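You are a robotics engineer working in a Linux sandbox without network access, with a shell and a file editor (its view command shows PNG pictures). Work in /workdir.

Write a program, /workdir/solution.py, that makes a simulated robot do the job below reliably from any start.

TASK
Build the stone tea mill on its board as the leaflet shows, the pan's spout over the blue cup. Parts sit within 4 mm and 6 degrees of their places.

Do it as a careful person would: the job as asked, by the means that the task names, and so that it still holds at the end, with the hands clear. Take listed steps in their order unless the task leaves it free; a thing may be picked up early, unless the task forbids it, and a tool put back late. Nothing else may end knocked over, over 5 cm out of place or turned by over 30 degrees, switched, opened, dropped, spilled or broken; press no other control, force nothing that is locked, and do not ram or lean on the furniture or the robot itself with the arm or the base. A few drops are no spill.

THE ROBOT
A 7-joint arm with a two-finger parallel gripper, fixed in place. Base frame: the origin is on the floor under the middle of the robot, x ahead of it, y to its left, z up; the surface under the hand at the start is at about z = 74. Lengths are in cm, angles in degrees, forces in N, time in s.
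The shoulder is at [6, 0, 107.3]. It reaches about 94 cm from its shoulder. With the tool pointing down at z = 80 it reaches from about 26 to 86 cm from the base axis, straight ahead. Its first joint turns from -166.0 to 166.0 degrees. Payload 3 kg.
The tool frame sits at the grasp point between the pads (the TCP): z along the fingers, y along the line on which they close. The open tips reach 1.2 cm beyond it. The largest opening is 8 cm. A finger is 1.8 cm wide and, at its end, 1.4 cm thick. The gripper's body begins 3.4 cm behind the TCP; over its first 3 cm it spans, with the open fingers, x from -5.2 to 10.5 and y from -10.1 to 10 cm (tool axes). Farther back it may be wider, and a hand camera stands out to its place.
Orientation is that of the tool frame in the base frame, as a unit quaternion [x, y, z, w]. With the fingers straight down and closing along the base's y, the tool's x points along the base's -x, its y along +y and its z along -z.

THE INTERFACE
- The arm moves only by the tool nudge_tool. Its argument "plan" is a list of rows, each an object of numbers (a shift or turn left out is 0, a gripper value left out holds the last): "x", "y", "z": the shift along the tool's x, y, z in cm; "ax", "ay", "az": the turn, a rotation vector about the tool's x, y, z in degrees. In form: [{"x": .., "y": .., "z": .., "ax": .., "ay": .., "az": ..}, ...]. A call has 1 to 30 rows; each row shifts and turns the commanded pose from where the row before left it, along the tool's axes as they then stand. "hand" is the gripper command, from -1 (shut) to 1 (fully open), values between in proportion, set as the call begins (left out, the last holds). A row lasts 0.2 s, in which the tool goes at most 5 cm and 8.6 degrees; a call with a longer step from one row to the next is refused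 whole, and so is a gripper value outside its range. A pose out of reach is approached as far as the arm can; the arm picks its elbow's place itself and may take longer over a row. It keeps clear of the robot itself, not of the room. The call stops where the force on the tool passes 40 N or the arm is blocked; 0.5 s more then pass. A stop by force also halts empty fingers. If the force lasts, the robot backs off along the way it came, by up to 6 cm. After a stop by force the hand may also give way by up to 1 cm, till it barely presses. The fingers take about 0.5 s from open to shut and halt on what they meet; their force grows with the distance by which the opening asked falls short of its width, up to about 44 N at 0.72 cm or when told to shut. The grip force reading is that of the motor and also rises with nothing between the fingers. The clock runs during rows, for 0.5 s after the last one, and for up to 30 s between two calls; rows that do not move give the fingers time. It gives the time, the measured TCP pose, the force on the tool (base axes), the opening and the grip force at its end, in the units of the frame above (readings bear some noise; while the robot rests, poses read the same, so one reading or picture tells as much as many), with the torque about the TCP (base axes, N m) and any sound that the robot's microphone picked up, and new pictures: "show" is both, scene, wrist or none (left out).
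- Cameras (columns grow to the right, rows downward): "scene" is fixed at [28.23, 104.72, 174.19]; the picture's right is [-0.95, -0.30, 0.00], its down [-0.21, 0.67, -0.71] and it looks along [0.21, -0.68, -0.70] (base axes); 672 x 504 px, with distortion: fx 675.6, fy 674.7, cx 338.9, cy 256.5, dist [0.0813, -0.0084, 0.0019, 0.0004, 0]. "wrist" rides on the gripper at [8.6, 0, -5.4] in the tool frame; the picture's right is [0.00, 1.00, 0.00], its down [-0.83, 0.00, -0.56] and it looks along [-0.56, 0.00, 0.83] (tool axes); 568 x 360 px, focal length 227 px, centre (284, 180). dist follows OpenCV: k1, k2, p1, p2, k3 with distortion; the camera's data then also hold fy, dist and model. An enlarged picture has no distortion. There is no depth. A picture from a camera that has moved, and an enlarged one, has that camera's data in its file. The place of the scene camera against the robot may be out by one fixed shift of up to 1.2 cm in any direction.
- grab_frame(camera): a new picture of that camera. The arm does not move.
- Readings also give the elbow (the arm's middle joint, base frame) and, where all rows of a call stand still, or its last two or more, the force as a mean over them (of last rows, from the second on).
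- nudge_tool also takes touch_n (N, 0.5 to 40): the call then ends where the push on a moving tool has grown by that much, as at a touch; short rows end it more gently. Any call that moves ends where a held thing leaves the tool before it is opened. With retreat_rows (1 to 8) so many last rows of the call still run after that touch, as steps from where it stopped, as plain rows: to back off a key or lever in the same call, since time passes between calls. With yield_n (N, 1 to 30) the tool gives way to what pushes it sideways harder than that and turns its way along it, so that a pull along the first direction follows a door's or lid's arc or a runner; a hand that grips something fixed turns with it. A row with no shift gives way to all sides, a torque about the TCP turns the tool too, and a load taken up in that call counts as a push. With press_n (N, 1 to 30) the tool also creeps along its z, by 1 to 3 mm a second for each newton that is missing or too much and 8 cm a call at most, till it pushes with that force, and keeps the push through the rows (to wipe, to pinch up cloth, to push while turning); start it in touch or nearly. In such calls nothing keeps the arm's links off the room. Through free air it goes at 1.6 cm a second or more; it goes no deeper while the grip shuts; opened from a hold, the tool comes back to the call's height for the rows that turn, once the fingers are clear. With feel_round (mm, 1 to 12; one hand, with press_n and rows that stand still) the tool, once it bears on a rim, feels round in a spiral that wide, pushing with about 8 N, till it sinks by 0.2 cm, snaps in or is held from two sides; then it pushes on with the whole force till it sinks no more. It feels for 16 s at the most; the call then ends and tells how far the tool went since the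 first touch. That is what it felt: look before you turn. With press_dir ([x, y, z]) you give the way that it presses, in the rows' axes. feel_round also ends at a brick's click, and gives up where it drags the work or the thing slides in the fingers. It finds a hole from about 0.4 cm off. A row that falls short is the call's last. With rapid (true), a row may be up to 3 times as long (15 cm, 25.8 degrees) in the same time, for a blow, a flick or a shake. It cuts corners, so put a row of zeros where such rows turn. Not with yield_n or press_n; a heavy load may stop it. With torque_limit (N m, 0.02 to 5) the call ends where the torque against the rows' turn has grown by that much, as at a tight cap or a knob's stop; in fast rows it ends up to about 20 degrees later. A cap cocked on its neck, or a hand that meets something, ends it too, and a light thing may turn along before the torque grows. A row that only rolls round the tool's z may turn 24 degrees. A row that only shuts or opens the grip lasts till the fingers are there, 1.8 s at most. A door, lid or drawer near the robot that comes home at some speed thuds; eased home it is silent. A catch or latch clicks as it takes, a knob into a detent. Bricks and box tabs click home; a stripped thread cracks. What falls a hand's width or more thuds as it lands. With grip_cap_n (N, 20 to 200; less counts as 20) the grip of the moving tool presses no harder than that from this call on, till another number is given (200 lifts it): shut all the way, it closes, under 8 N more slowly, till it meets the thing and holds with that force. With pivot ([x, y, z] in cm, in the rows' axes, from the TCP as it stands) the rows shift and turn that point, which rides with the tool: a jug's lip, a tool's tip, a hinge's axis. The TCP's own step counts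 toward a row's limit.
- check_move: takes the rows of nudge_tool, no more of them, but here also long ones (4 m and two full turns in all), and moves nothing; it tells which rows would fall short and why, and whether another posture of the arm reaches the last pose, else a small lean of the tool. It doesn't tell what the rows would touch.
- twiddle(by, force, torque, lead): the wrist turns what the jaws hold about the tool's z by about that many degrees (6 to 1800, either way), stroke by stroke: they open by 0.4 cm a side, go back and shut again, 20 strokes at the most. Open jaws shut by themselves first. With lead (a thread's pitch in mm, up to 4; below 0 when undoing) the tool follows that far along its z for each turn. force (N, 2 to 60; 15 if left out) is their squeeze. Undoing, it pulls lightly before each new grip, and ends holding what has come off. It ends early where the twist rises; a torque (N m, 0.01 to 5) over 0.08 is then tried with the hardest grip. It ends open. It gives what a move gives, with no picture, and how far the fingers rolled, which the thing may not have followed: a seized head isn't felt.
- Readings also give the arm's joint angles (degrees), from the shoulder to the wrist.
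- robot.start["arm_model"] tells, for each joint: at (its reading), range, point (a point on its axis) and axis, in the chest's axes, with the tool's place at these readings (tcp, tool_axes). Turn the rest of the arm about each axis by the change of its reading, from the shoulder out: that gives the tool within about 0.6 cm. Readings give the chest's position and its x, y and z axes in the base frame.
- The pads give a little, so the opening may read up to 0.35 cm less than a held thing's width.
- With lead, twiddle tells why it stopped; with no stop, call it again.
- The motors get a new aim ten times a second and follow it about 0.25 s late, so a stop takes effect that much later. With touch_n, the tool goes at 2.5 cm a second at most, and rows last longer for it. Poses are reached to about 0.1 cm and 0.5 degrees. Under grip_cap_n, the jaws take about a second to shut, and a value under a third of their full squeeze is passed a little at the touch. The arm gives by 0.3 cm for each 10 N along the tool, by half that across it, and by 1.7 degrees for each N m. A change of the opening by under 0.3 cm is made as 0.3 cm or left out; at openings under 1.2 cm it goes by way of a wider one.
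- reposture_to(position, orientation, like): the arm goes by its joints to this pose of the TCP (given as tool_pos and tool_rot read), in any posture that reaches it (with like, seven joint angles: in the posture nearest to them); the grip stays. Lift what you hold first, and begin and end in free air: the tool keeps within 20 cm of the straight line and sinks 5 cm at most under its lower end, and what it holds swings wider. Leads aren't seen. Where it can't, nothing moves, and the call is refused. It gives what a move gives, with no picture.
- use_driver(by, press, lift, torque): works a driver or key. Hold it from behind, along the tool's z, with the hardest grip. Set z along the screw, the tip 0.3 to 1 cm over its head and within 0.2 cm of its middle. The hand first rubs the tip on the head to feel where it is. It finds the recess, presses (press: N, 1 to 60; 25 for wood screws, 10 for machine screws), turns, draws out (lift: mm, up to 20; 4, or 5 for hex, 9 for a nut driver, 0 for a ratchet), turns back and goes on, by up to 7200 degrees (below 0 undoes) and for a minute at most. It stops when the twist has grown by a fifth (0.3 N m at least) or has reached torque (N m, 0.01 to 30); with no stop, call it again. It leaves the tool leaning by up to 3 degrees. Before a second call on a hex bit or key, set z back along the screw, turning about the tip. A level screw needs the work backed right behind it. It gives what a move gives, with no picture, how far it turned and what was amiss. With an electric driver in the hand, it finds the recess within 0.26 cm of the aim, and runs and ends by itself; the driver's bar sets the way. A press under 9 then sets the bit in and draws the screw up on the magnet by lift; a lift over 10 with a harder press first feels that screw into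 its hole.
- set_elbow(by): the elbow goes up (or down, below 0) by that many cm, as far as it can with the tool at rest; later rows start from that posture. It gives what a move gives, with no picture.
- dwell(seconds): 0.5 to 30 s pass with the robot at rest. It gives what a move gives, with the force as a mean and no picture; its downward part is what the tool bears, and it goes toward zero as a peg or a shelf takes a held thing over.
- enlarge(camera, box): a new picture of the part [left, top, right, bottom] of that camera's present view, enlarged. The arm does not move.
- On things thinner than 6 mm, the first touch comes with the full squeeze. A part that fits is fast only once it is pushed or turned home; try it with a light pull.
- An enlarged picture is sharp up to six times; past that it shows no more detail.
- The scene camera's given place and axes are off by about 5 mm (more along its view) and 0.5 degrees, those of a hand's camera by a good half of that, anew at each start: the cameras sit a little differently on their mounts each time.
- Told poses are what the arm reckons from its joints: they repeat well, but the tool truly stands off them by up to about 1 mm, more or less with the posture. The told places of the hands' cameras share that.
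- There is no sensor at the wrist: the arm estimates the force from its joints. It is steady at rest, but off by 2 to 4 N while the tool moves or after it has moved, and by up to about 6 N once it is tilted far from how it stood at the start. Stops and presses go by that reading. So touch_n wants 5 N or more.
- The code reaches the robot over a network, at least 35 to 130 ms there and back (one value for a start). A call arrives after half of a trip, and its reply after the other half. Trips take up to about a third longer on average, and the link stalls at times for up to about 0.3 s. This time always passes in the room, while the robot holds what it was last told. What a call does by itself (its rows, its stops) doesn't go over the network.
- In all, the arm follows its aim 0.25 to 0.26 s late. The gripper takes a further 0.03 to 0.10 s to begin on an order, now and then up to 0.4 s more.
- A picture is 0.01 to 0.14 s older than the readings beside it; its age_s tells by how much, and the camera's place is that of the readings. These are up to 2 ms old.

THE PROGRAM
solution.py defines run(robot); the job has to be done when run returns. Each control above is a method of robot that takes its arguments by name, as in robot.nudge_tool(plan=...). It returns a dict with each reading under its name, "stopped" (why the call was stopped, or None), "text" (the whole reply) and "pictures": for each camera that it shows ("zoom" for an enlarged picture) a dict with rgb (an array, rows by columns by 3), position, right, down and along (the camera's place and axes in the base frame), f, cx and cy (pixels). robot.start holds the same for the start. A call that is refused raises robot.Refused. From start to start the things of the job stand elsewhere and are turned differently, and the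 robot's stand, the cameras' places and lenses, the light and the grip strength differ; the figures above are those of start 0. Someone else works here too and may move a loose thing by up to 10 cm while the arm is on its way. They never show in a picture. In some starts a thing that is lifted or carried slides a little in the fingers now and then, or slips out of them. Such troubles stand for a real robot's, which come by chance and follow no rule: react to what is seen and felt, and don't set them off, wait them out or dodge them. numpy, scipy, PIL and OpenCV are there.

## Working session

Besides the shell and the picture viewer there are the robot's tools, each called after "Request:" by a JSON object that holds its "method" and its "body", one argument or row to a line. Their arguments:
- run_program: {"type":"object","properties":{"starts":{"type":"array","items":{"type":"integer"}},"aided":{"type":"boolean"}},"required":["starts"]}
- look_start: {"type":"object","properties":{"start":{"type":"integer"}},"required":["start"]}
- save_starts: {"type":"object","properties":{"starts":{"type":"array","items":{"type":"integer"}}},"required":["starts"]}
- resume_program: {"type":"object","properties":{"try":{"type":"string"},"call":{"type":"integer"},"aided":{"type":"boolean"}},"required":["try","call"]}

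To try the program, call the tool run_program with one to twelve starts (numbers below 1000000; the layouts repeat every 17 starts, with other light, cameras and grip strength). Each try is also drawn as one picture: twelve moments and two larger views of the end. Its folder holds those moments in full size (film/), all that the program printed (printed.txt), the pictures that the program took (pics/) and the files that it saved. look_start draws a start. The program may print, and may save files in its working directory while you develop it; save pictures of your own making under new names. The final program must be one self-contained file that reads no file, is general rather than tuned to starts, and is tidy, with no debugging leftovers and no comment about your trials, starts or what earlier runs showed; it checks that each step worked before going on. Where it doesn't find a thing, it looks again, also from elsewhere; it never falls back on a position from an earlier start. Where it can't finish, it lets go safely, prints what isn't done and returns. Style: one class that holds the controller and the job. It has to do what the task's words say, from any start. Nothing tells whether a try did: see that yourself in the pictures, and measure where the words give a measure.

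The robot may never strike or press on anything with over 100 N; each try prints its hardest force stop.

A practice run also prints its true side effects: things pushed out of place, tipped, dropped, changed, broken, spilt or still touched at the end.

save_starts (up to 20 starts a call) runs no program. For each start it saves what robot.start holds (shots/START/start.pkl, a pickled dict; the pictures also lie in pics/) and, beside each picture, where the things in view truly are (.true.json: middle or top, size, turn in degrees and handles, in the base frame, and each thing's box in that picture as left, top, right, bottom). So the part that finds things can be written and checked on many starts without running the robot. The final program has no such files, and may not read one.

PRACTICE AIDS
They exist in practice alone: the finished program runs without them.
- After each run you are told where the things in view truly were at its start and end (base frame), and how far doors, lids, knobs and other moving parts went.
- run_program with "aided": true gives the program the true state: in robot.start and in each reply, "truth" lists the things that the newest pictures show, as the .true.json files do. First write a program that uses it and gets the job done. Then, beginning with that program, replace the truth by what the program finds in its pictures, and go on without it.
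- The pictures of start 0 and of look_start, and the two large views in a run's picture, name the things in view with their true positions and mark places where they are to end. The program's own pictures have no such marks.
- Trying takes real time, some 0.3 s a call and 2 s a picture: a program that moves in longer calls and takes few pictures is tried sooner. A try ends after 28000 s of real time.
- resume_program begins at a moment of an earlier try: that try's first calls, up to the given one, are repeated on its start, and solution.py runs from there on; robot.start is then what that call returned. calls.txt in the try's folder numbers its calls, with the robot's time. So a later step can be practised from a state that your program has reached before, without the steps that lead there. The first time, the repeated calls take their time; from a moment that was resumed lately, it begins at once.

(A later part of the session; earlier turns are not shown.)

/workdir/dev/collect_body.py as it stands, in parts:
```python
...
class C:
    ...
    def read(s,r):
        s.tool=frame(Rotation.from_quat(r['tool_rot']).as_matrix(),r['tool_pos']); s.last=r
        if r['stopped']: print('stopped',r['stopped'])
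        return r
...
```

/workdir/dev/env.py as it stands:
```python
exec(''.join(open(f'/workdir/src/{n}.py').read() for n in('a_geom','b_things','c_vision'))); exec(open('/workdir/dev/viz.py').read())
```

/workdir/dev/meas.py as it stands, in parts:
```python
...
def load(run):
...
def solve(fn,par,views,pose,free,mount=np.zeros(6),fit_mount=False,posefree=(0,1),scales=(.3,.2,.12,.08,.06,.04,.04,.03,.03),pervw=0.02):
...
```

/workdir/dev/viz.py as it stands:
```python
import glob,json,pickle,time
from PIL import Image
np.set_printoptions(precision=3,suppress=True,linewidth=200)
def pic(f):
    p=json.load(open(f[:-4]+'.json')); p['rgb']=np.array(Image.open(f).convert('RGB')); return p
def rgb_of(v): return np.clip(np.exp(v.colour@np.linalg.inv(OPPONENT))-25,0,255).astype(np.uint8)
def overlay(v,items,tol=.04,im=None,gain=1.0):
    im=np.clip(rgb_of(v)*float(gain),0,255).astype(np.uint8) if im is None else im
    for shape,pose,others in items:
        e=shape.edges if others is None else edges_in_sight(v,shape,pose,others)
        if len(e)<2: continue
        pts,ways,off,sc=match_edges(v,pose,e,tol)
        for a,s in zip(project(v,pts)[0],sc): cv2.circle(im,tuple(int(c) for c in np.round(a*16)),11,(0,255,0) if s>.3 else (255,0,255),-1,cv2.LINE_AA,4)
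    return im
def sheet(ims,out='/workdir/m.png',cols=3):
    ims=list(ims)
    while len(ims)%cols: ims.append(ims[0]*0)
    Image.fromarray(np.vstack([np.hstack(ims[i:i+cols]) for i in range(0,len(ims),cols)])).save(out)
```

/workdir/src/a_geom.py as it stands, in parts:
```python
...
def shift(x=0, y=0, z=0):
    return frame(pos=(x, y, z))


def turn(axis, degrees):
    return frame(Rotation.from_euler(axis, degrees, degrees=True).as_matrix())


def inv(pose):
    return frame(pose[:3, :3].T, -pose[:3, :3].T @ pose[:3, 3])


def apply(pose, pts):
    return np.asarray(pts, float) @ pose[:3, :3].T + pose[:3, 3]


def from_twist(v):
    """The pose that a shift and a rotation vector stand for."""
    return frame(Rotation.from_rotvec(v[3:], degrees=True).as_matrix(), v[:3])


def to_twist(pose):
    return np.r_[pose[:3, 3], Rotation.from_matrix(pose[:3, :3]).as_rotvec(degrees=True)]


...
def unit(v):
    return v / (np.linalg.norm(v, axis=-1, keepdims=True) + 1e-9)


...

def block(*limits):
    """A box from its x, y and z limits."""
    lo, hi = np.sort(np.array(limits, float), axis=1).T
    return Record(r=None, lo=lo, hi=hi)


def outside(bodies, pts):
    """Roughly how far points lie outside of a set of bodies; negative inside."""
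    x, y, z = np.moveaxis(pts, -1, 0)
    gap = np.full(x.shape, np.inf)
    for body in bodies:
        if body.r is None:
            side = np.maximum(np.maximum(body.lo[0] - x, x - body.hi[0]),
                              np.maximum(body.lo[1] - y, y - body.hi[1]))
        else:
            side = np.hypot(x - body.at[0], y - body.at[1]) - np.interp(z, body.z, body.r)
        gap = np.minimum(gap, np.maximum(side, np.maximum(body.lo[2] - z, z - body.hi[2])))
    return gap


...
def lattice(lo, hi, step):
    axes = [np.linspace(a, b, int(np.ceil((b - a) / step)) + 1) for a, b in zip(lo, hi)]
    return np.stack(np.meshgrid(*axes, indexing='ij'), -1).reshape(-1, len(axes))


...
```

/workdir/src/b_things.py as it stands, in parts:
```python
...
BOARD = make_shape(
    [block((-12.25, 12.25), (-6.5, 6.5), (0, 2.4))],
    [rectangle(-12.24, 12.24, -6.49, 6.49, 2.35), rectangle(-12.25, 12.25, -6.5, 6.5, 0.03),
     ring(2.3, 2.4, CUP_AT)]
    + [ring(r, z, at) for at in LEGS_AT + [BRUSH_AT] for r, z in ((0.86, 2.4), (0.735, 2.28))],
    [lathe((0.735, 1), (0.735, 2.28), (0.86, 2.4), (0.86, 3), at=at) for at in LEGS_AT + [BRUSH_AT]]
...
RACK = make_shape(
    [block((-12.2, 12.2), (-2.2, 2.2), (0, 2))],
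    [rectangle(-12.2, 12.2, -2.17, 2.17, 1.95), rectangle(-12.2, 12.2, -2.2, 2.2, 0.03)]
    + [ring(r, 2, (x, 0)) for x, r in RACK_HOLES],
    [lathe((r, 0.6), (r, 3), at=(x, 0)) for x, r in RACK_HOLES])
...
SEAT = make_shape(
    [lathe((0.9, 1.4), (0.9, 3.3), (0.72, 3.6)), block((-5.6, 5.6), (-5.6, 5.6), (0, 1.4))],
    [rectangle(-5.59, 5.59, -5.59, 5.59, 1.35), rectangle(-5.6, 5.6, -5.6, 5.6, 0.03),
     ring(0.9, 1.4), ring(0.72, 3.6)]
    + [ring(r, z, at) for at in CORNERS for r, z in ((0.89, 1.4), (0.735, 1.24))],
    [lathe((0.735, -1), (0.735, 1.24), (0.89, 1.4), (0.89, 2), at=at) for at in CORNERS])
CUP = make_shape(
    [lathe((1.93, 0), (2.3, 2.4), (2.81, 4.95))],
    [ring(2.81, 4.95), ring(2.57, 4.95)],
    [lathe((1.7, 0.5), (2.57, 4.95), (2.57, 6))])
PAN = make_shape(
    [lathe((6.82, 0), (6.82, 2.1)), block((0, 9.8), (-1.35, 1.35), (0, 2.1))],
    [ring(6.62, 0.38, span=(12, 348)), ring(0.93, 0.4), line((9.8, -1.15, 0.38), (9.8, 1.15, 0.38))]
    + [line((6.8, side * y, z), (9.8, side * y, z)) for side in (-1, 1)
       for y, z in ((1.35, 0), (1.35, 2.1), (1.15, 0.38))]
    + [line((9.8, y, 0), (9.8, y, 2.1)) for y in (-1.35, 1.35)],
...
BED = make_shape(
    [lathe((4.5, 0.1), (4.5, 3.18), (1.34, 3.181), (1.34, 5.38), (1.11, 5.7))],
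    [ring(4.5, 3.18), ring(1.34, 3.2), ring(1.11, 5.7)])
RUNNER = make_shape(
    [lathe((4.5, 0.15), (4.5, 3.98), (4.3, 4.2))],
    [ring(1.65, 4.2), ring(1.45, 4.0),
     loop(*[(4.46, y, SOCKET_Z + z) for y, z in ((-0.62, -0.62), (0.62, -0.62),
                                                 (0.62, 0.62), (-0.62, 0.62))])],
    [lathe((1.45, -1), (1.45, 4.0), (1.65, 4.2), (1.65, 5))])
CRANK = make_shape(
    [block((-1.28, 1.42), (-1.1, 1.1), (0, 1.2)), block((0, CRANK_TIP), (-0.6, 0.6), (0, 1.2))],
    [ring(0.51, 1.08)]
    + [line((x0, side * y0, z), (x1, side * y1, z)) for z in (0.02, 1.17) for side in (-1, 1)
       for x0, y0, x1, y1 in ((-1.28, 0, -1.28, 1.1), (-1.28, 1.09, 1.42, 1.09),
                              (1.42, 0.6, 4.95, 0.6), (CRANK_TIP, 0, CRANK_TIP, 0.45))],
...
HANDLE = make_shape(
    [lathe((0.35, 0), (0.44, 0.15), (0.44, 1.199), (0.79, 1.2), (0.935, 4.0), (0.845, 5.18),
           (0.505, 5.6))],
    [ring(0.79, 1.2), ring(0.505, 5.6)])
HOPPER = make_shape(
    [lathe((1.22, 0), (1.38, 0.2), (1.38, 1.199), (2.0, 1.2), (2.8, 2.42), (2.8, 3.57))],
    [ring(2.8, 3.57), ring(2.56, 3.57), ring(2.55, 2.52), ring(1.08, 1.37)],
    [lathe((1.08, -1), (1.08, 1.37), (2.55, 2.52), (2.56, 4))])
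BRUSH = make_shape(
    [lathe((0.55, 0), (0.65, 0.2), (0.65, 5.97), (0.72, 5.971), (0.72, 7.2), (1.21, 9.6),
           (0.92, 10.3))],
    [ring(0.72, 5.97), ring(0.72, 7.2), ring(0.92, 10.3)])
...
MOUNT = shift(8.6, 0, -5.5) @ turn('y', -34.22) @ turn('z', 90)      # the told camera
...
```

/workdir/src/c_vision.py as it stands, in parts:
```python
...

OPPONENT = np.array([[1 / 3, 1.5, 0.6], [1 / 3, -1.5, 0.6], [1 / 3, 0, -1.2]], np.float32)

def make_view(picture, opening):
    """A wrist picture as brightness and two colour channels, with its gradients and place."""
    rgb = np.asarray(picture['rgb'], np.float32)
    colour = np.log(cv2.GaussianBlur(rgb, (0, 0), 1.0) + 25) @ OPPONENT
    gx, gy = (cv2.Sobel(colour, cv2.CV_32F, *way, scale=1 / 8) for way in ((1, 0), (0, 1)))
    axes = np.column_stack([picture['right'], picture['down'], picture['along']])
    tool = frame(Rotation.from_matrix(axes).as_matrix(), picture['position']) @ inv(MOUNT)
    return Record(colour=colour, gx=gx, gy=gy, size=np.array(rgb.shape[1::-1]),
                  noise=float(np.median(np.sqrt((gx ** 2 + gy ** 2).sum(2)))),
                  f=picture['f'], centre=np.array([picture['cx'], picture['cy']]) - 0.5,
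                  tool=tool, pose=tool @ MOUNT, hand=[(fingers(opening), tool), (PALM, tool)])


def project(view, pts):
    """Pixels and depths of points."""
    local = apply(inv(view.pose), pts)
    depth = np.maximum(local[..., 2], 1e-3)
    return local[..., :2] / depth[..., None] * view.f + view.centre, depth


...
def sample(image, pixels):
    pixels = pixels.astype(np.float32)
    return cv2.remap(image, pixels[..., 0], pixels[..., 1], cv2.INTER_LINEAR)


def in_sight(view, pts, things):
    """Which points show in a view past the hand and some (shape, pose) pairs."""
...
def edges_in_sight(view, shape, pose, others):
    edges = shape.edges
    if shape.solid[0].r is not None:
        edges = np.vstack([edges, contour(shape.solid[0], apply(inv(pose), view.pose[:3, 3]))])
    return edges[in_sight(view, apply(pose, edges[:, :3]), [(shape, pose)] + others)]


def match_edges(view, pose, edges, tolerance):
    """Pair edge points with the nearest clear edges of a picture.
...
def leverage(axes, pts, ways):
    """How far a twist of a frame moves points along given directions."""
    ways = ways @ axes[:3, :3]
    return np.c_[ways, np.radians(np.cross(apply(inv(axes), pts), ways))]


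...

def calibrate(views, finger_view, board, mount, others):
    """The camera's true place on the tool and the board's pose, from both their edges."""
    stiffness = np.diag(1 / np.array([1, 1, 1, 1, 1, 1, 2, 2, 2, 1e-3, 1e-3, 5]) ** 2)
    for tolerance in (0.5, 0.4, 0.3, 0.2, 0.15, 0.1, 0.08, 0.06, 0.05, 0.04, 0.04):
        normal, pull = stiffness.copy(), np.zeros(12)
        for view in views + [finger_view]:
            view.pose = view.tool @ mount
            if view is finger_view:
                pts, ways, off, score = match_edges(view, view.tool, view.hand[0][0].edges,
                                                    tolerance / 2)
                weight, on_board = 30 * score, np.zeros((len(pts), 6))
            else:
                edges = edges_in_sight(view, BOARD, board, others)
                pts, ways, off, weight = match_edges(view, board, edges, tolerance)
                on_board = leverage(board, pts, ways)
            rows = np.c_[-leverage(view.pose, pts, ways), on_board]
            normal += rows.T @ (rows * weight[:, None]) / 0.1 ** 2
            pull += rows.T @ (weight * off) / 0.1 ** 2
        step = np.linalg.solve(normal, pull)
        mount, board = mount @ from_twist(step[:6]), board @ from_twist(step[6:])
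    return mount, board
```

```bash
cd /workdir; sed -n 1,30p runs/010_start12/calls.txt | cut -c1-420; python - <<'E'
import pickle,numpy as np
for s in (12,2):
    D=pickle.load(open(f'/workdir/runs/010_start{s}/data.pkl','rb'))['data']
    for d in D[:10]: print(s,np.round(d['pic']['position'],1),d['q'])
E
```

```text
1 1.0 s nudge_tool
2 4.7 s nudge_tool
3 4.8 s grab_frame
4 6.2 s nudge_tool
5 6.3 s grab_frame
6 7.8 s nudge_tool
7 7.9 s grab_frame
8 9.3 s nudge_tool
9 9.4 s grab_frame
10 11.7 s nudge_tool
11 11.8 s grab_frame
12 12.6 s nudge_tool
13 12.7 s grab_frame
14 14.6 s nudge_tool
15 14.7 s grab_frame
16 16.5 s nudge_tool
17 16.6 s grab_frame
18 18.4 s nudge_tool
19 18.5 s grab_frame
20 20.3 s nudge_tool
21 20.4 s grab_frame
22 23.7 s nudge_tool
23 25.1 s nudge_tool
24 25.2 s enlarge
25 25.3 s grab_frame
26 27.9 s nudge_tool
27 28.0 s enlarge
28 28.1 s grab_frame
29 31.1 s nudge_tool
30 31.2 s enlarge
12 [ 31.6   9.  111.4] [51.1, -37.9, -29.4, 151.8, -19.6, 63.8, 16.5]
12 [ 24.2  20.  111.4] [69.3, -35.4, -20.2, 152.2, -13.2, 62.0, 11.3]
12 [ 12.7  26.3 111.4] [86.4, -33.7, -10.1, 152.3, -6.4, 61.0, 5.3]
12 [ -0.4  26.4 111.6] [103.2, -33.0, 0.5, 152.1, 0.0, 61.2, 0.1]
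12 [ -6.6  24.  111.5] [158.4, -42.0, -37.5, 151.2, -26.4, 66.4, 22.3]
12 [ -6.6  24.1 111.5] [158.5, -41.7, -37.6, 151.0, -26.2, 66.3, 22.2]
12 [ -3.6  46.2 111.4] [134.0, 3.4, -32.9, 116.7, 2.4, 60.5, -1.9]
12 [ 17.7  45.6 111.5] [114.9, 3.3, -39.7, 117.0, 2.1, 60.5, -1.3]
12 [ 36.7  35.8 111.4] [96.2, 4.2, -47.7, 116.7, 3.9, 60.6, -3.2]
12 [ 49.1  18.8 111.5] [84.3, 4.7, -61.9, 117.2, 4.8, 60.3, -3.2]
2 [ 32.5   6.9 111.5] [34.0, -34.9, -18.1, 152.3, -11.5, 61.5, 9.4]
2 [ 26.2  18.7 111.6] [50.9, -33.0, -7.4, 152.0, -5.0, 61.2, 4.2]
2 [ 15.1  25.8 111.6] [68.0, -33.1, 2.4, 152.2, 2.0, 60.8, -1.7]
2 [  1.8  27.  111.4] [83.5, -34.0, 14.6, 152.2, 8.9, 61.1, -7.4]
2 [ -6.9  24.  111.5] [162.8, -43.4, -40.4, 150.8, -29.1, 67.9, 24.7]
2 [ -7.   24.2 111.6] [163.0, -43.2, -40.8, 150.4, -28.6, 67.7, 24.3]
2 [  0.4  47.  111.5] [134.6, 3.3, -38.3, 117.1, 2.2, 60.0, -1.7]
2 [ 21.6  44.6 111.6] [115.1, 3.7, -45.0, 116.9, 3.1, 60.7, -2.3]
2 [ 39.5  33.3 111.6] [96.9, 3.7, -52.9, 117.3, 3.3, 60.3, -2.0]
2 [ 50.9  15.3 111.5] [86.8, 7.4, -69.9, 116.8, 7.9, 60.7, -5.7]
```

View /workdir/runs/010_start12/film.png

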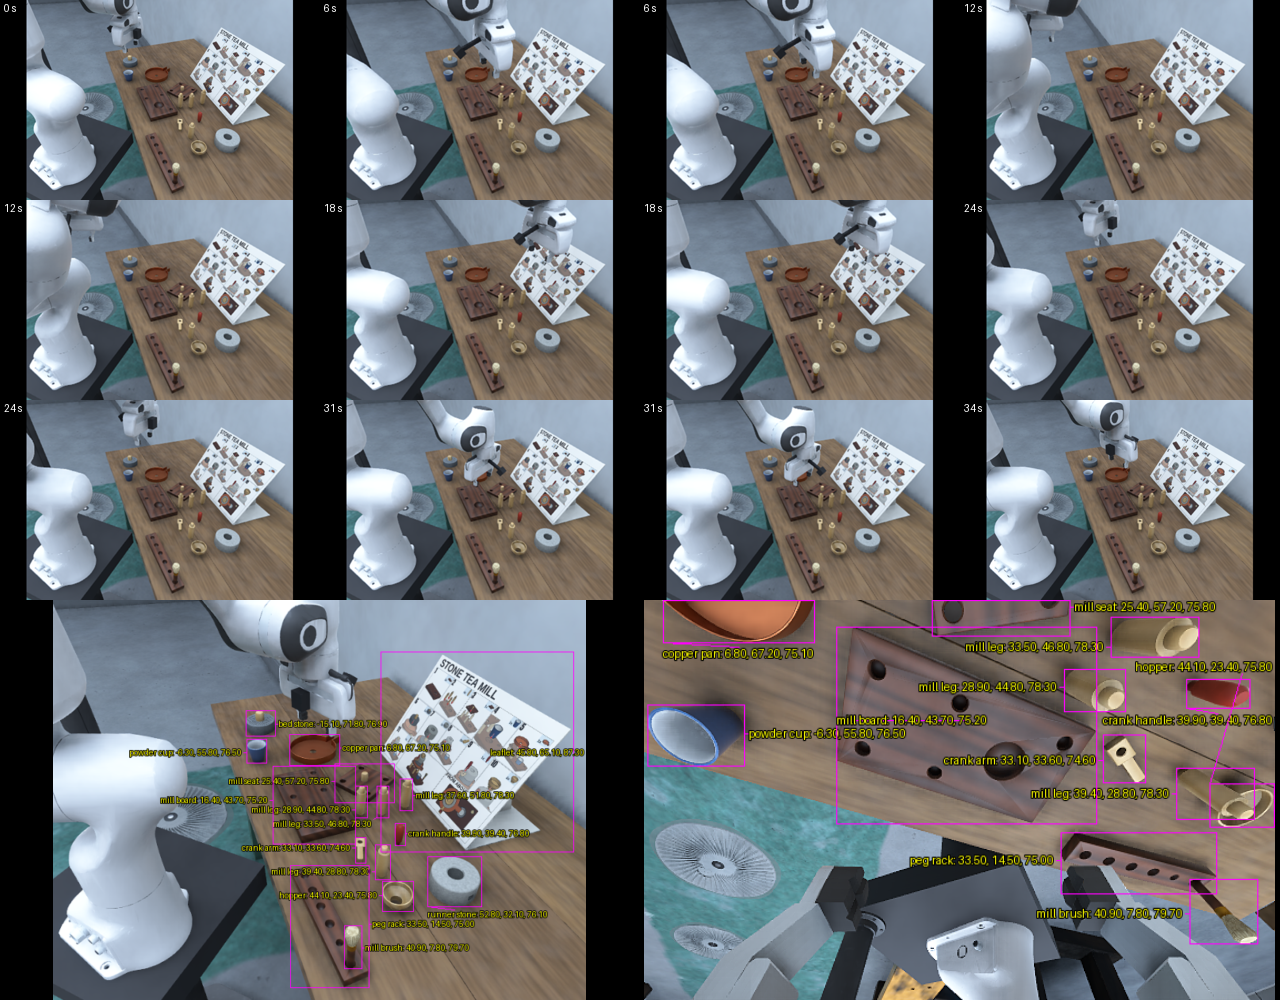

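```bash
cd /workdir; cat >> dev/viz.py <<'E'
TRUE={'mill leg':'LEG','powder cup':'CUP','mill seat':'SEAT','copper pan':'PAN','bed stone':'BED','runner stone':'RUNNER','crank arm':'CRANK','crank handle':'HANDLE','hopper':'HOPPER','mill brush':'BRUSH','peg rack':'RACK','mill board':'BOARD','leaflet':'LEAFLET'}
def true_pose(t):
    n=TRUE[t['name']]; sh=globals()[n]
    p=shift(*t['centre'][:2],t['foot_top_z'][0])@turn('z',t['yaw']+(180 if n=='CRANK' else 0))
    if n=='LEAFLET': return n,sh,p
    return n,sh,p@shift(-sh.middle[0],-sh.middle[1])
def load(run):
    D=pickle.load(open(f'{run}/data.pkl','rb')); T={}
    for tr in [D['truth']]+[d['truth'] or [] for d in D['data']]:
        for t in tr:
            if t['name'] in TRUE: T[t['name'],tuple(np.round(t['centre']))]=t
    V={}
    for d in D['data']: V.setdefault(d['tag'],[]).append(make_view(d['pic'],8))
    return V,[true_pose(t) for t in T.values()]
RUNS=sorted(glob.glob('/workdir/runs/009_*')+glob.glob('/workdir/runs/010_*'),key=lambda f:int(f.split('start')[1]))
E
cat > dev/t2.py <<'E'
exec(open('dev/env.py').read())
def cal(views,board,mount,others):
    stiffness = np.diag(1 / np.array([1, 1, 1, 1, 1, 1, 2, 2, 1e-3, 1e-3, 1e-3, 5]) ** 2)
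    for tolerance in (0.6,0.5, 0.4, 0.3, 0.2, 0.15, 0.1, 0.08, 0.06, 0.05, 0.04, 0.04):
        normal, pull = stiffness.copy(), np.zeros(12); q=[]
        for view in views:
            view.pose = view.tool @ mount
            edges = edges_in_sight(view, BOARD, board, others)
            if len(edges)<5: continue
            pts, ways, off, weight = match_edges(view, board, edges, tolerance)
            rows = np.c_[-leverage(view.pose, pts, ways), leverage(board, pts, ways)]
            normal += rows.T @ (rows * weight[:, None]) / 0.1 ** 2
            pull += rows.T @ (weight * off) / 0.1 ** 2; q.append(weight.mean())
        step = np.linalg.solve(normal, pull)
        mount, board = mount @ from_twist(step[:6]), board @ from_twist(step[6:])
    return mount, board, np.array(q)
out={}
for r in RUNS:
    V,T=load(r); b=[p for n,s,p in T if n=='BOARD'][0]
    oth=[(s,p) for n,s,p in T if n not in('BOARD','LEAFLET')]
    res=[]
    for vs in (V['cal']+V['survey'],V['cal'],V['cal'][:3]+V['survey'],V['calwide']+V['survey']):
        m,bb,q=cal(vs,b,MOUNT,oth); res.append((m,bb))
        print(r[-8:],np.r_[m[:3,3]-MOUNT[:3,3],to_twist(inv(MOUNT)@m)[3:]].round(2),to_twist(inv(b)@bb)[[0,1,5]].round(2),q[:5].round(2))
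    out[r]=res[0]
pickle.dump(out,open('dev/mounts.pkl','wb'))
E
python dev/t2.py
```

```text
9_start0 [ 0.05 -0.04  0.15 -0.1  -0.16  0.06] [ 0.02 -0.1  -0.04] [0.57 0.52 0.56 0.52 0.76]
9_start0 [ 0.07 -0.32  0.13 -0.1   0.58 -0.98] [ 0.   -0.11  1.34] [0.6  0.56 0.58 0.54]
9_start0 [ 0.04 -0.03  0.15 -0.1  -0.16  0.06] [ 0.01 -0.1  -0.04] [0.56 0.52 0.57 0.75 0.7 ]
9_start0 [ 0.07 -0.04  0.16 -0.13 -0.16  0.06] [ 0.01 -0.11 -0.04] [0.53 0.59 0.58 0.55 0.77]
9_start1 [ 0.49  0.    0.07 -0.    0.04 -0.07] [ 0.03 -0.04 -0.07] [0.48 0.57 0.56 0.5  0.81]
9_start1 [ 0.47 -0.87  0.03  0.05  2.22 -3.03] [-0.02 -0.06  3.61] [0.66 0.58 0.61 0.56]
9_start1 [ 0.48  0.02  0.06 -0.01  0.05 -0.09] [ 0.   -0.03 -0.05] [0.6  0.58 0.54 0.81 0.7 ]
9_start1 [ 0.5   0.    0.08 -0.02  0.03 -0.06] [ 0.04 -0.05 -0.08] [0.58 0.62 0.63 0.57 0.81]
0_start2 [-0.29 -0.34  0.26 -0.15  0.14 -0.02] [ 0.1   0.03 -0.06] [0.51 0.53 0.55 0.54 0.6 ]
0_start2 [-0.19 -0.77  0.21 -0.3   1.18 -1.19] [ 0.08 -0.01  1.57] [0.61 0.6  0.52 0.49]
0_start2 [-0.29 -0.34  0.26 -0.14  0.14 -0.03] [ 0.1   0.03 -0.06] [0.52 0.53 0.56 0.59 0.66]
0_start2 [-0.27 -0.35  0.27 -0.17  0.14 -0.02] [ 0.11  0.02 -0.06] [0.53 0.58 0.54 0.55 0.6 ]
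0_start3 [ 0.32  0.21 -0.66 -0.24 -0.04 -0.19] [ 0.03  0.09 -0.13] [0.52 0.47 0.58 0.48 0.74]
0_start3 [ 0.36  0.24 -0.66 -0.27 -0.09  0.11] [ 0.07  0.06 -0.28] [0.5  0.53 0.61 0.51]
0_start3 [ 0.33  0.19 -0.68 -0.27 -0.04 -0.18] [ 0.04  0.12 -0.17] [0.51 0.47 0.56 0.74 0.59]
0_start3 [ 0.35  0.22 -0.66 -0.27 -0.06 -0.19] [ 0.04  0.09 -0.15] [0.51 0.55 0.57 0.5  0.74]
0_start4 [-0.13 -0.12 -0.31 -0.34 -0.06  0.1 ] [ 0.07 -0.01 -0.17] [0.48 0.51 0.53 0.52 0.7 ]
0_start4 [-0.09 -0.29 -0.31 -0.38  0.34 -0.4 ] [ 0.03 -0.02  0.53] [0.51 0.53 0.55 0.51]
0_start4 [-0.16 -0.14 -0.32 -0.3  -0.08  0.13] [ 0.09  0.01 -0.19] [0.48 0.48 0.55 0.69 0.6 ]
0_start4 [-0.15 -0.1  -0.3  -0.29 -0.09  0.1 ] [ 0.08 -0.03 -0.16] [0.49 0.55 0.57 0.54 0.7 ]
0_start6 [-0.15  0.23  0.04 -0.27  0.46  0.09] [-0.02 -0.09 -0.09] [0.49 0.46 0.51 0.44 0.71]
0_start6 [-0.08  0.02 -0.01 -0.34  0.98 -0.5 ] [-0.02 -0.12  0.83] [0.53 0.5  0.52 0.48]
0_start6 [-0.16  0.23  0.04 -0.26  0.46  0.09] [-0.02 -0.09 -0.1 ] [0.47 0.46 0.5  0.71 0.52]
0_start6 [-0.15  0.24  0.03 -0.26  0.46  0.08] [-0.02 -0.1  -0.11] [0.47 0.46 0.47 0.42 0.71]
0_start7 [-0.32  0.15  0.86  0.05 -0.16 -0.03] [ 0.04  0.01 -0.18] [0.39 0.5  0.52 0.44 0.71]
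0_start7 [-0.26 -0.4   0.8   0.    1.25 -1.86] [ 0.01 -0.02  2.22] [0.48 0.52 0.51 0.47]
0_start7 [-0.34  0.16  0.84  0.07 -0.14 -0.05] [ 0.01  0.03 -0.18] [0.48 0.51 0.44 0.71 0.55]
0_start7 [-0.29  0.16  0.87 -0.   -0.15 -0.05] [ 0.02  0.02 -0.15] [0.46 0.5  0.47 0.43 0.7 ]
0_start9 [ 0.5   0.05  0.01 -0.27  0.43  0.1 ] [ 0.11 -0.12 -0.02] [0.42 0.38 0.38 0.45 0.65]
0_start9 [ 0.37 -0.   -0.13  0.14  0.53  0.09] [ 0.12 -0.12  0.11] [0.42 0.43 0.43 0.46]
0_start9 [ 0.44  0.06 -0.01 -0.23  0.4   0.1 ] [ 0.1  -0.08 -0.04] [0.45 0.41 0.38 0.65 0.49]
0_start9 [ 0.45  0.08  0.01 -0.21  0.38  0.1 ] [ 0.11 -0.1  -0.02] [0.49 0.47 0.43 0.41 0.65]
_start11 [ 0.24  0.14  0.32 -0.22  0.13 -0.2 ] [ 0.04  0.06 -0.06] [0.46 0.47 0.53 0.46 0.68]
_start11 [0.14 0.15 0.19 0.15 0.05 0.09] [ 0.06  0.05 -0.23] [0.48 0.5  0.55 0.49]
_start11 [ 0.23  0.13  0.3  -0.23  0.13 -0.19] [ 0.04  0.09 -0.06] [0.49 0.47 0.46 0.69 0.63]
_start11 [ 0.26  0.13  0.34 -0.23  0.14 -0.2 ] [ 0.04  0.05 -0.04] [0.46 0.51 0.56 0.49 0.67]
_start12 [-0.42 -0.22 -0.02 -0.3   0.04  0.11] [ 0.07 -0.13 -0.14] [0.45 0.44 0.35 0.42 0.53]
_start12 [-0.52 -0.24 -0.13  0.08  0.04  0.33] [ 0.07 -0.13 -0.27] [0.46 0.43 0.39 0.41]
_start12 [-0.44 -0.22 -0.03 -0.28  0.03  0.12] [ 0.06 -0.1  -0.14] [0.46 0.43 0.35 0.53 0.49]
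_start12 [-0.43 -0.22 -0.03 -0.29  0.04  0.11] [ 0.06 -0.12 -0.12] [0.46 0.45 0.39 0.34 0.54]
_start14 [ 0.43 -0.23  0.67 -0.27  0.16  0.27] [-0.02  0.02 -0.07] [0.47 0.32 0.45 0.38 0.59]
_start14 [ 0.37 -0.19  0.52  0.03  0.01  0.55] [-0.   -0.03 -0.25] [0.45 0.39 0.43 0.43]
_start14 [ 0.33 -0.24  0.65 -0.13  0.13  0.29] [-0.01  0.04 -0.13] [0.43 0.37 0.39 0.6  0.55]
_start14 [ 0.42 -0.21  0.66 -0.26  0.11  0.28] [-0.01  0.04 -0.12] [0.45 0.42 0.45 0.36 0.59]
_start16 [ 0.21  0.1  -0.31 -0.2  -0.08 -0.2 ] [ 0.02 -0.1  -0.09] [0.5  0.5  0.48 0.44 0.7 ]
_start16 [ 0.15 -0.54 -0.37 -0.01  1.49 -2.1 ] [ 0.   -0.11  2.47] [0.53 0.51 0.51 0.49]
_start16 [ 0.2   0.1  -0.33 -0.2  -0.08 -0.21] [ 0.01 -0.08 -0.1 ] [0.52 0.51 0.45 0.7  0.56]
_start16 [ 0.23  0.09 -0.3  -0.24 -0.08 -0.2 ] [ 0.02 -0.1  -0.12] [0.48 0.52 0.49 0.46 0.7 ]
```

```bash
cd /workdir; cat > dev/t3.py <<'E'
exec(open('dev/env.py').read())
M=pickle.load(open('dev/mounts.pkl','rb'))
def disc(r0,r1,z):
    g=lattice((-r1,-r1),(r1,r1),max(.15,r1/10)); r=np.hypot(*g.T); g=g[(r>=r0)&(r<=r1)]; return np.c_[g,z+0*g[:,0]]
def rect(x0,x1,y0,y1,z):
    g=lattice((x0,y0),(x1,y1),max(.2,(x1-x0)/20)); return np.c_[g,z+0*g[:,0]]
S=dict(BOARD=rect(-11,1,-2.5,2.5,2.4),RACK=rect(-11,11,1.3,1.7,2),SEAT=np.vstack([rect(-5,5,1.6,2.6,1.4),rect(-5,5,-2.6,-1.6,1.4)]),
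 LEG=disc(0,.4,8.6),CUP=disc(0,2.2,4.9),PAN=disc(1.6,5.5,.4),BED=disc(2,4,3.2),RUNNER=disc(2.1,3.9,4.2),CRANK=rect(1,4.5,-.25,.25,1.2),HANDLE=disc(0,.4,5.4),HOPPER=disc(1.5,2.5,3.3),BRUSH=disc(0,.6,10.3))
rows={}
for r in RUNS:
    V,T=load(r); m,b=M[r]; vs=V['survey']
    for v in vs: v.pose=v.tool@m
    oth=[(s,p) for n,s,p in T if n!='LEAFLET']
    g=apply(b,rect(-30,30,-6,18,0)); tc=[]
    for v in vs:
        ok=in_sight(v,g,oth)
        if ok.sum()>20: tc.append(np.median(sample(v.colour,project(v,g[ok])[0][None])[0],0))
    tc=np.array(tc); t0=np.median(tc,0)
    print(r[-8:],'table',t0.round(2),'sd over views',tc.std(0).round(3),'noise %.4f'%vs[2].noise)
    for n,s,p in T:
        if n in S:
            P=apply(p,S[n]); cs=[]
            for v in vs:
                ok=in_sight(v,P,[(a,q) for a,q in oth if q is not p])
                ok&=unit(v.pose[:3,3]-P)[:,2]>.6
                if ok.mean()>.7: cs.append(np.median(sample(v.colour,project(v,P[ok])[0][None])[0],0)-t0)
            if cs: rows.setdefault(n,[]).append(np.r_[np.median(cs,0),np.std(cs,0),t0,len(cs)])
for n,a in rows.items():
    a=np.array(a); print(n.ljust(7),'mean',a[:,:3].mean(0).round(2),'sd',a[:,:3].std(0).round(2),'min',a[:,:3].min(0).round(2),'max',a[:,:3].max(0).round(2),'view sd',a[:,3:6].mean(0).round(2),a[:,-1].min())
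E
python dev/t3.py
```

```text
9_start0 table [4.99 0.22 0.29] sd over views [0.059 0.005 0.015] noise 0.0163
9_start1 table [5.   0.26 0.33] sd over views [0.042 0.009 0.018] noise 0.0182
0_start2 table [4.85 0.18 0.25] sd over views [0.064 0.006 0.01 ] noise 0.0153
0_start3 table [5.05 0.17 0.27] sd over views [0.04  0.011 0.021] noise 0.0184
0_start4 table [4.83 0.22 0.32] sd over views [0.033 0.01  0.018] noise 0.0180
0_start6 table [4.88 0.2  0.33] sd over views [0.031 0.006 0.014] noise 0.0144
0_start7 table [4.76 0.15 0.26] sd over views [0.037 0.006 0.01 ] noise 0.0157
0_start9 table [4.76 0.22 0.28] sd over views [0.054 0.01  0.021] noise 0.0178
_start11 table [4.78 0.14 0.25] sd over views [0.048 0.007 0.015] noise 0.0171
_start12 table [4.81 0.12 0.2 ] sd over views [0.043 0.013 0.023] noise 0.0154
_start14 table [4.82 0.17 0.25] sd over views [0.047 0.01  0.018] noise 0.0161
_start16 table [4.89 0.24 0.3 ] sd over views [0.041 0.009 0.017] noise 0.0175
LEG     mean [ 0.46 -0.07  0.02] sd [0.05 0.03 0.03] min [ 0.35 -0.15 -0.08] max [ 0.57 -0.04  0.08] view sd [0.03 0.01 0.01] 1.0
CUP     mean [ 0.23 -0.32 -0.41] sd [0.04 0.01 0.01] min [ 0.17 -0.33 -0.42] max [ 0.3  -0.31 -0.39] view sd [0.03 0.   0.  ] 1.0
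SEAT    mean [-0.11  0.16 -0.02] sd [0.04 0.02 0.02] min [-0.18  0.13 -0.04] max [-0.05  0.19  0.02] view sd [0.05 0.04 0.04] 4.0
PAN     mean [-0.16  0.45  0.34] sd [0.05 0.01 0.01] min [-0.25  0.44  0.32] max [-0.09  0.47  0.36] view sd [0.08 0.01 0.01] 3.0
BED     mean [ 0.23 -0.34 -0.43] sd [0.03 0.01 0.01] min [ 0.19 -0.35 -0.44] max [ 0.29 -0.33 -0.42] view sd [0.03 0.   0.  ] 1.0
RUNNER  mean [ 0.5  -0.3  -0.36] sd [0.03 0.   0.01] min [ 0.44 -0.31 -0.37] max [ 0.54 -0.29 -0.34] view sd [0.04 0.   0.  ] 2.0
CRANK   mean [ 0.51 -0.1   0.01] sd [0.03 0.03 0.03] min [ 0.45 -0.16 -0.06] max [ 0.55 -0.06  0.05] view sd [0.04 0.01 0.01] 3.0
HANDLE  mean [-0.03  0.72  0.18] sd [0.09 0.1  0.08] min [-0.12  0.5   0.01] max [0.16 0.86 0.28] view sd [0.06 0.06 0.04] 2.0
HOPPER  mean [ 0.09 -0.04  0.07] sd [0.02 0.01 0.01] min [ 0.05 -0.05  0.04] max [ 0.14 -0.02  0.09] view sd [0.04 0.   0.01] 2.0
BRUSH   mean [ 0.57 -0.18 -0.12] sd [0.04 0.01 0.04] min [ 0.52 -0.21 -0.2 ] max [ 0.64 -0.16 -0.07] view sd [0.04 0.   0.01] 2.0
RACK    mean [-0.06  0.1  -0.08] sd [0.04 0.03 0.03] min [-0.17  0.04 -0.14] max [ 0.    0.15 -0.03] view sd [0.04 0.03 0.03] 2.0
BOARD   mean [-0.16  0.12 -0.07] sd [0.03 0.02 0.01] min [-0.21  0.09 -0.08] max [-0.12  0.16 -0.04] view sd [0.05 0.04 0.04] 3.0
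```

```bash
cd /workdir; cat > dev/t4.py <<'E'
exec(open('dev/env.py').read())
M=pickle.load(open('dev/mounts.pkl','rb'))
ims=[]
for r,t0 in ((RUNS[1],[5,.26,.33]),(RUNS[9],[4.81,.12,.2]),(RUNS[7],[4.76,.22,.28])):
    V,T=load(r); v=V['survey'][8]; c=v.colour-t0
    y=c[...,2]-1.3*c[...,1]
    ims+=[rgb_of(v),np.clip(128+c*[200,500,500],0,255).astype(np.uint8),np.dstack([np.clip(128+y*700,0,255).astype(np.uint8)]*3)]
sheet(ims)
E
python dev/t4.py
```

```text
(no output)
```

View /workdir/m.png

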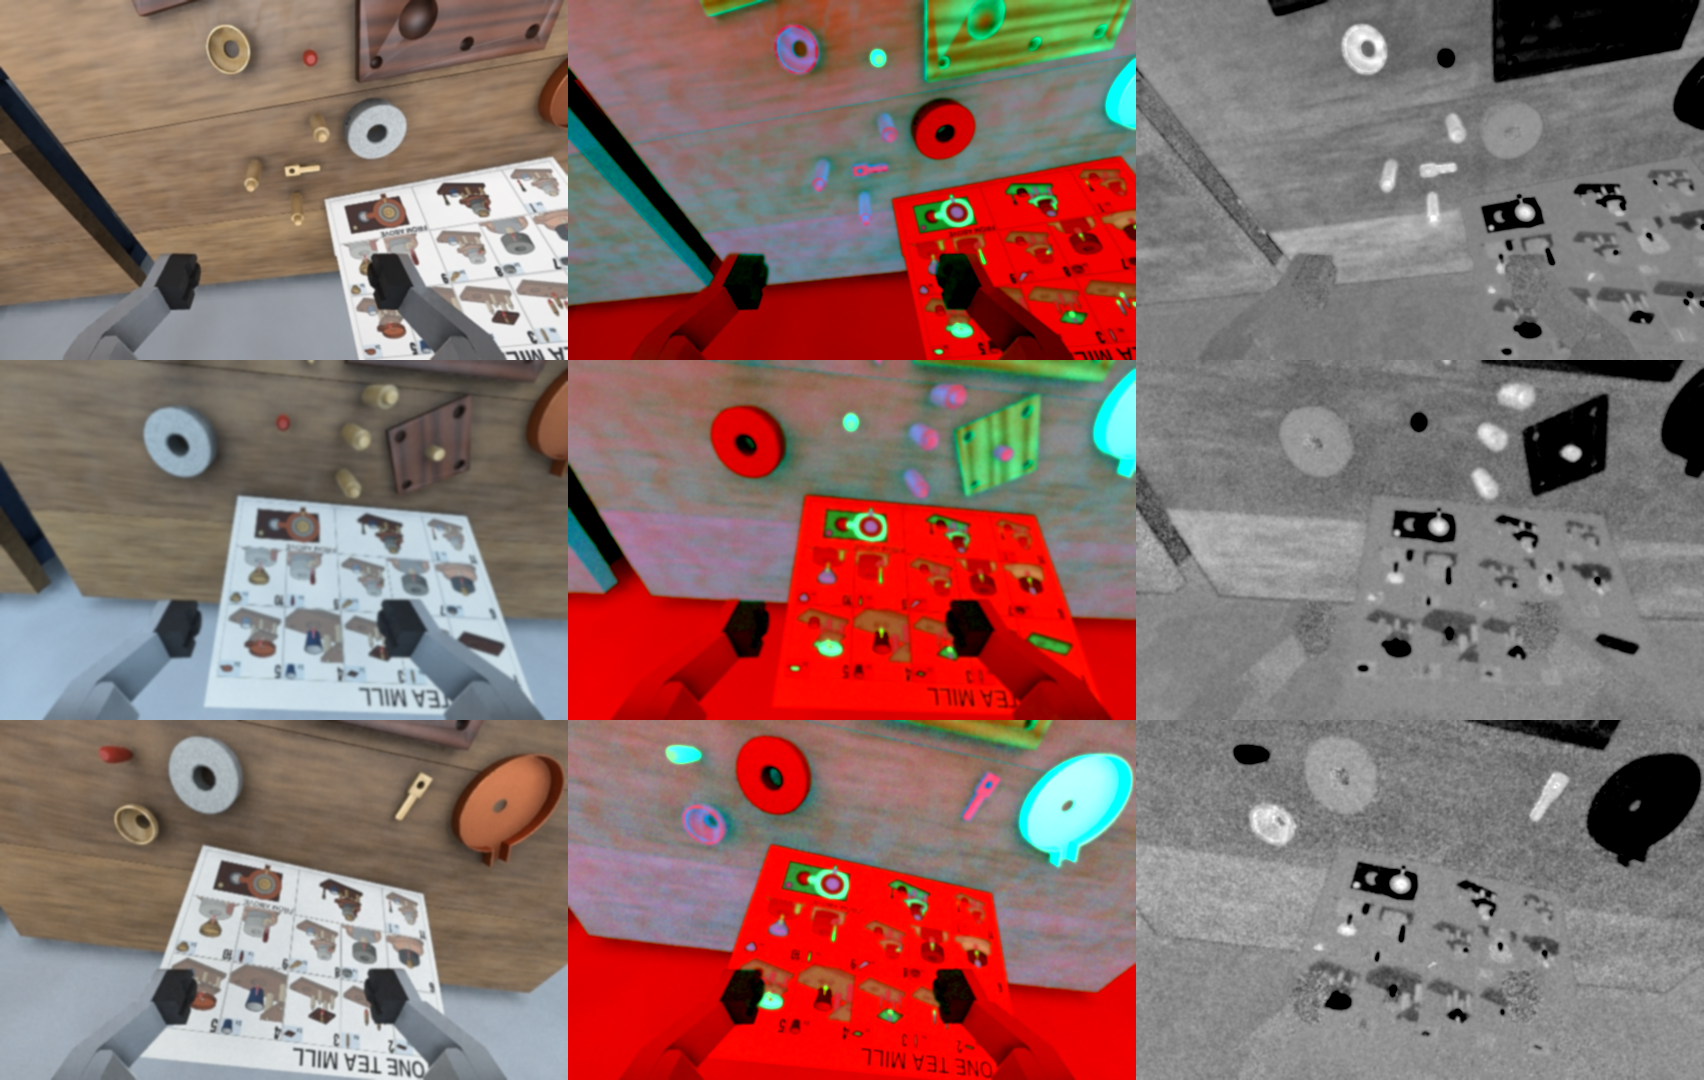

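```bash
cd /workdir; python - <<'E'
import re
s=open('src/c_vision.py').read()
s=s.replace("OPPONENT = np.array([[1 / 3, 1.5, 0.6], [1 / 3, -1.5, 0.6], [1 / 3, 0, -1.2]], np.float32)","OPPONENT = np.array([[1 / 3, 0.8, -1], [1 / 3, 0, 2], [1 / 3, -0.8, -1]], np.float32)")
s=s.replace('"""A wrist picture as brightness and two colour channels, with its gradients and place."""','"""A wrist picture as brightness, warmth and greenness, with its gradients and place."""')
i=s.index('def calibrate(')
s=s[:i]+'''def calibrate(views, board, others):
    """The camera's true place on the tool and the board's pose, from views of the board."""
    mount = MOUNT
    stiffness = np.diag(1 / np.array([1, 1, 1, 1, 1, 1, 2, 2, 1e-3, 1e-3, 1e-3, 5]) ** 2)
    for tolerance in (0.6, 0.5, 0.4, 0.3, 0.2, 0.15, 0.1, 0.08, 0.06, 0.05, 0.04, 0.04):
        normal, pull = stiffness.copy(), np.zeros(12)
        for view in views:
            view.pose = view.tool @ mount
            edges = edges_in_sight(view, BOARD, board, others)
            if len(edges) > 5:
                pts, ways, off, score = match_edges(view, board, edges, tolerance)
                rows = np.c_[-leverage(view.pose, pts, ways), leverage(board, pts, ways)]
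                normal += rows.T @ (rows * score[:, None]) / 0.1 ** 2
                pull += rows.T @ (score * off) / 0.1 ** 2
        step = np.linalg.solve(normal, pull)
        mount, board = mount @ from_twist(step[:6]), board @ from_twist(step[6:])
    return mount, board
'''
open('src/c_vision.py','w').write(s)
s=open('src/a_geom.py').read()
s=s.replace('''def block(*limits):
    """A box from its x, y and z limits."""
    lo, hi = np.sort(np.array(limits, float), axis=1).T
    return Record(r=None, lo=lo, hi=hi)''','''def block(*limits, slope=0):
    """A box from its x, y and z limits; its front may slope back."""
    lo, hi = np.sort(np.array(limits, float), axis=1).T
    return Record(r=None, lo=lo, hi=hi, slope=slope)''')
s=s.replace("np.maximum(body.lo[1] - y, y - body.hi[1]))","np.maximum(body.lo[1] + body.slope * z - y, y - body.hi[1]))")
open('src/a_geom.py','w').write(s)
E
cat > dev/t3.py <<'E'
exec(open('dev/env.py').read())
M=pickle.load(open('dev/mounts.pkl','rb'))
rows={}
L=[]
for r in RUNS:
    V,T=load(r); m,b=M[r]; vs=V['survey']
    for v in vs: v.pose=v.tool@m
    oth=[(s,p) for n,s,p in T if n!='LEAFLET']
    g=apply(b,lattice((-30,-6,0),(30,18,0),1)); tc=[]
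    for v in vs:
        ok=in_sight(v,g,oth)
        if ok.sum()>20: tc.append(np.median(sample(v.colour,project(v,g[ok])[0][None])[0],0))
    t0=np.median(tc,0)
    print(r[-8:],t0.round(2),end=' ')
    for n,s,p in T:
        if n=='LEAFLET':
            P=lattice((-19,-6,1),(19,4,1),1); print('leaflet in board frame',to_twist(inv(b)@p)[[0,1,5]].round(0))
        else:
            P=lattice(s.lo,s.hi,.3); P=P[outside(s.solid,P)<-.15]
            zs,cnt=np.unique(P[:,2],return_counts=True); lev=(zs*cnt**4.).sum()/(cnt**4.).sum(); P=P[np.abs(P[:,2]-lev)<.3]
        P=apply(p,P); cs=[]
        for v in vs:
            ok=in_sight(v,P,[(a,q) for a,q in oth if q is not p])
            ok&=unit(v.pose[:3,3]-P)[:,2]>.6
            if ok.mean()>.7: cs.append(np.median(sample(v.colour,project(v,P[ok])[0][None])[0],0)-t0)
        if cs: rows.setdefault(n,[]).append(np.r_[np.median(cs,0),np.std(cs,0),lev,len(cs)])
for n,a in rows.items():
    a=np.array(a); print(n.ljust(7),'mean',a[:,:3].mean(0).round(2),'sd',a[:,:3].std(0).round(2),'view sd',a[:,3:6].mean(0).round(2),a[0,6].round(1),a[:,-1].min())
V,T=load(RUNS[0]); m,b=M[RUNS[0]]
ims=[]
for v in (V['survey'][2],V['survey'][7],V['survey'][9]):
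    v.pose=v.tool@m; im=rgb_of(v); p=[p for n,s,p in T if n=='LEAFLET'][0]
    for c in [(-21,-9,0),(21,-9,0),(-21,7,26.5),(21,7,26.5),(21,10,0),(-21,10,0)]:
        cv2.circle(im,tuple(int(x) for x in project(v,apply(p,c))[0].clip(-1e4,1e4)),2,(255,0,255),-1)
    ims.append(im)
sheet(ims)
E
python dev/t3.py
```

```text
9_start0 [5.   0.25 0.01] leaflet in board frame [-0. 39. -5.]
9_start1 [5.   0.29 0.02] leaflet in board frame [-3. 37.  4.]
0_start2 [4.86 0.22 0.03] leaflet in board frame [ 1. 37.  4.]
0_start3 [5.04 0.22 0.06] leaflet in board frame [-8. 35.  0.]
0_start4 [4.82 0.27 0.04] leaflet in board frame [-9. 38. -7.]
0_start6 [4.88 0.28 0.07] leaflet in board frame [ 2. 39.  8.]
0_start7 [4.75 0.21 0.07] leaflet in board frame [-8. 38.  2.]
0_start9 [4.76 0.25 0.02] leaflet in board frame [ 2. 37. -4.]
_start11 [4.79 0.2  0.06] leaflet in board frame [ 8. 37.  3.]
_start12 [4.8  0.17 0.04] leaflet in board frame [ 5. 36. -1.]
_start14 [4.84 0.21 0.04] leaflet in board frame [ 7. 37.  1.]
_start16 [4.9  0.26 0.  ] leaflet in board frame [ 5. 38. -4.]
LEG     mean [0.09 0.06 0.1 ] sd [0.08 0.03 0.01] view sd [0.07 0.02 0.01] 4.3 2.0
CUP     mean [ 0.15 -0.38 -0.03] sd [0.05 0.03 0.01] view sd [0.04 0.01 0.01] 3.5 2.0
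SEAT    mean [-0.15  0.   -0.17] sd [0.04 0.01 0.01] view sd [0.05 0.03 0.  ] 0.8 4.0
PAN     mean [-0.18  0.35 -0.17] sd [0.06 0.01 0.01] view sd [0.07 0.01 0.01] 1.0 2.0
BED     mean [ 0.2  -0.37 -0.01] sd [0.03 0.01 0.01] view sd [0.03 0.   0.  ] 1.7 1.0
RUNNER  mean [ 0.47 -0.32  0.  ] sd [0.03 0.01 0.01] view sd [0.04 0.   0.  ] 2.2 3.0
CRANK   mean [ 0.43 -0.02  0.1 ] sd [0.06 0.02 0.01] view sd [0.05 0.01 0.01] 0.6 3.0
HANDLE  mean [-0.43  0.46 -0.58] sd [0.1  0.04 0.02] view sd [0.08 0.03 0.02] 3.5 1.0
HOPPER  mean [0.15 0.02 0.09] sd [0.04 0.01 0.  ] view sd [0.05 0.   0.  ] 2.7 3.0
BRUSH   mean [ 0.34 -0.1   0.1 ] sd [0.05 0.01 0.01] view sd [0.1  0.01 0.  ] 9.1 2.0
RACK    mean [-0.09 -0.03 -0.16] sd [0.05 0.03 0.01] view sd [0.04 0.02 0.  ] 1.0 2.0
BOARD   mean [-0.16 -0.04 -0.17] sd [0.03 0.01 0.01] view sd [0.04 0.03 0.  ] 1.2 3.0
LEAFLET mean [ 0.56 -0.27 -0.02] sd [0.06 0.02 0.01] view sd [0.02 0.   0.  ] 1.2 1.0
```

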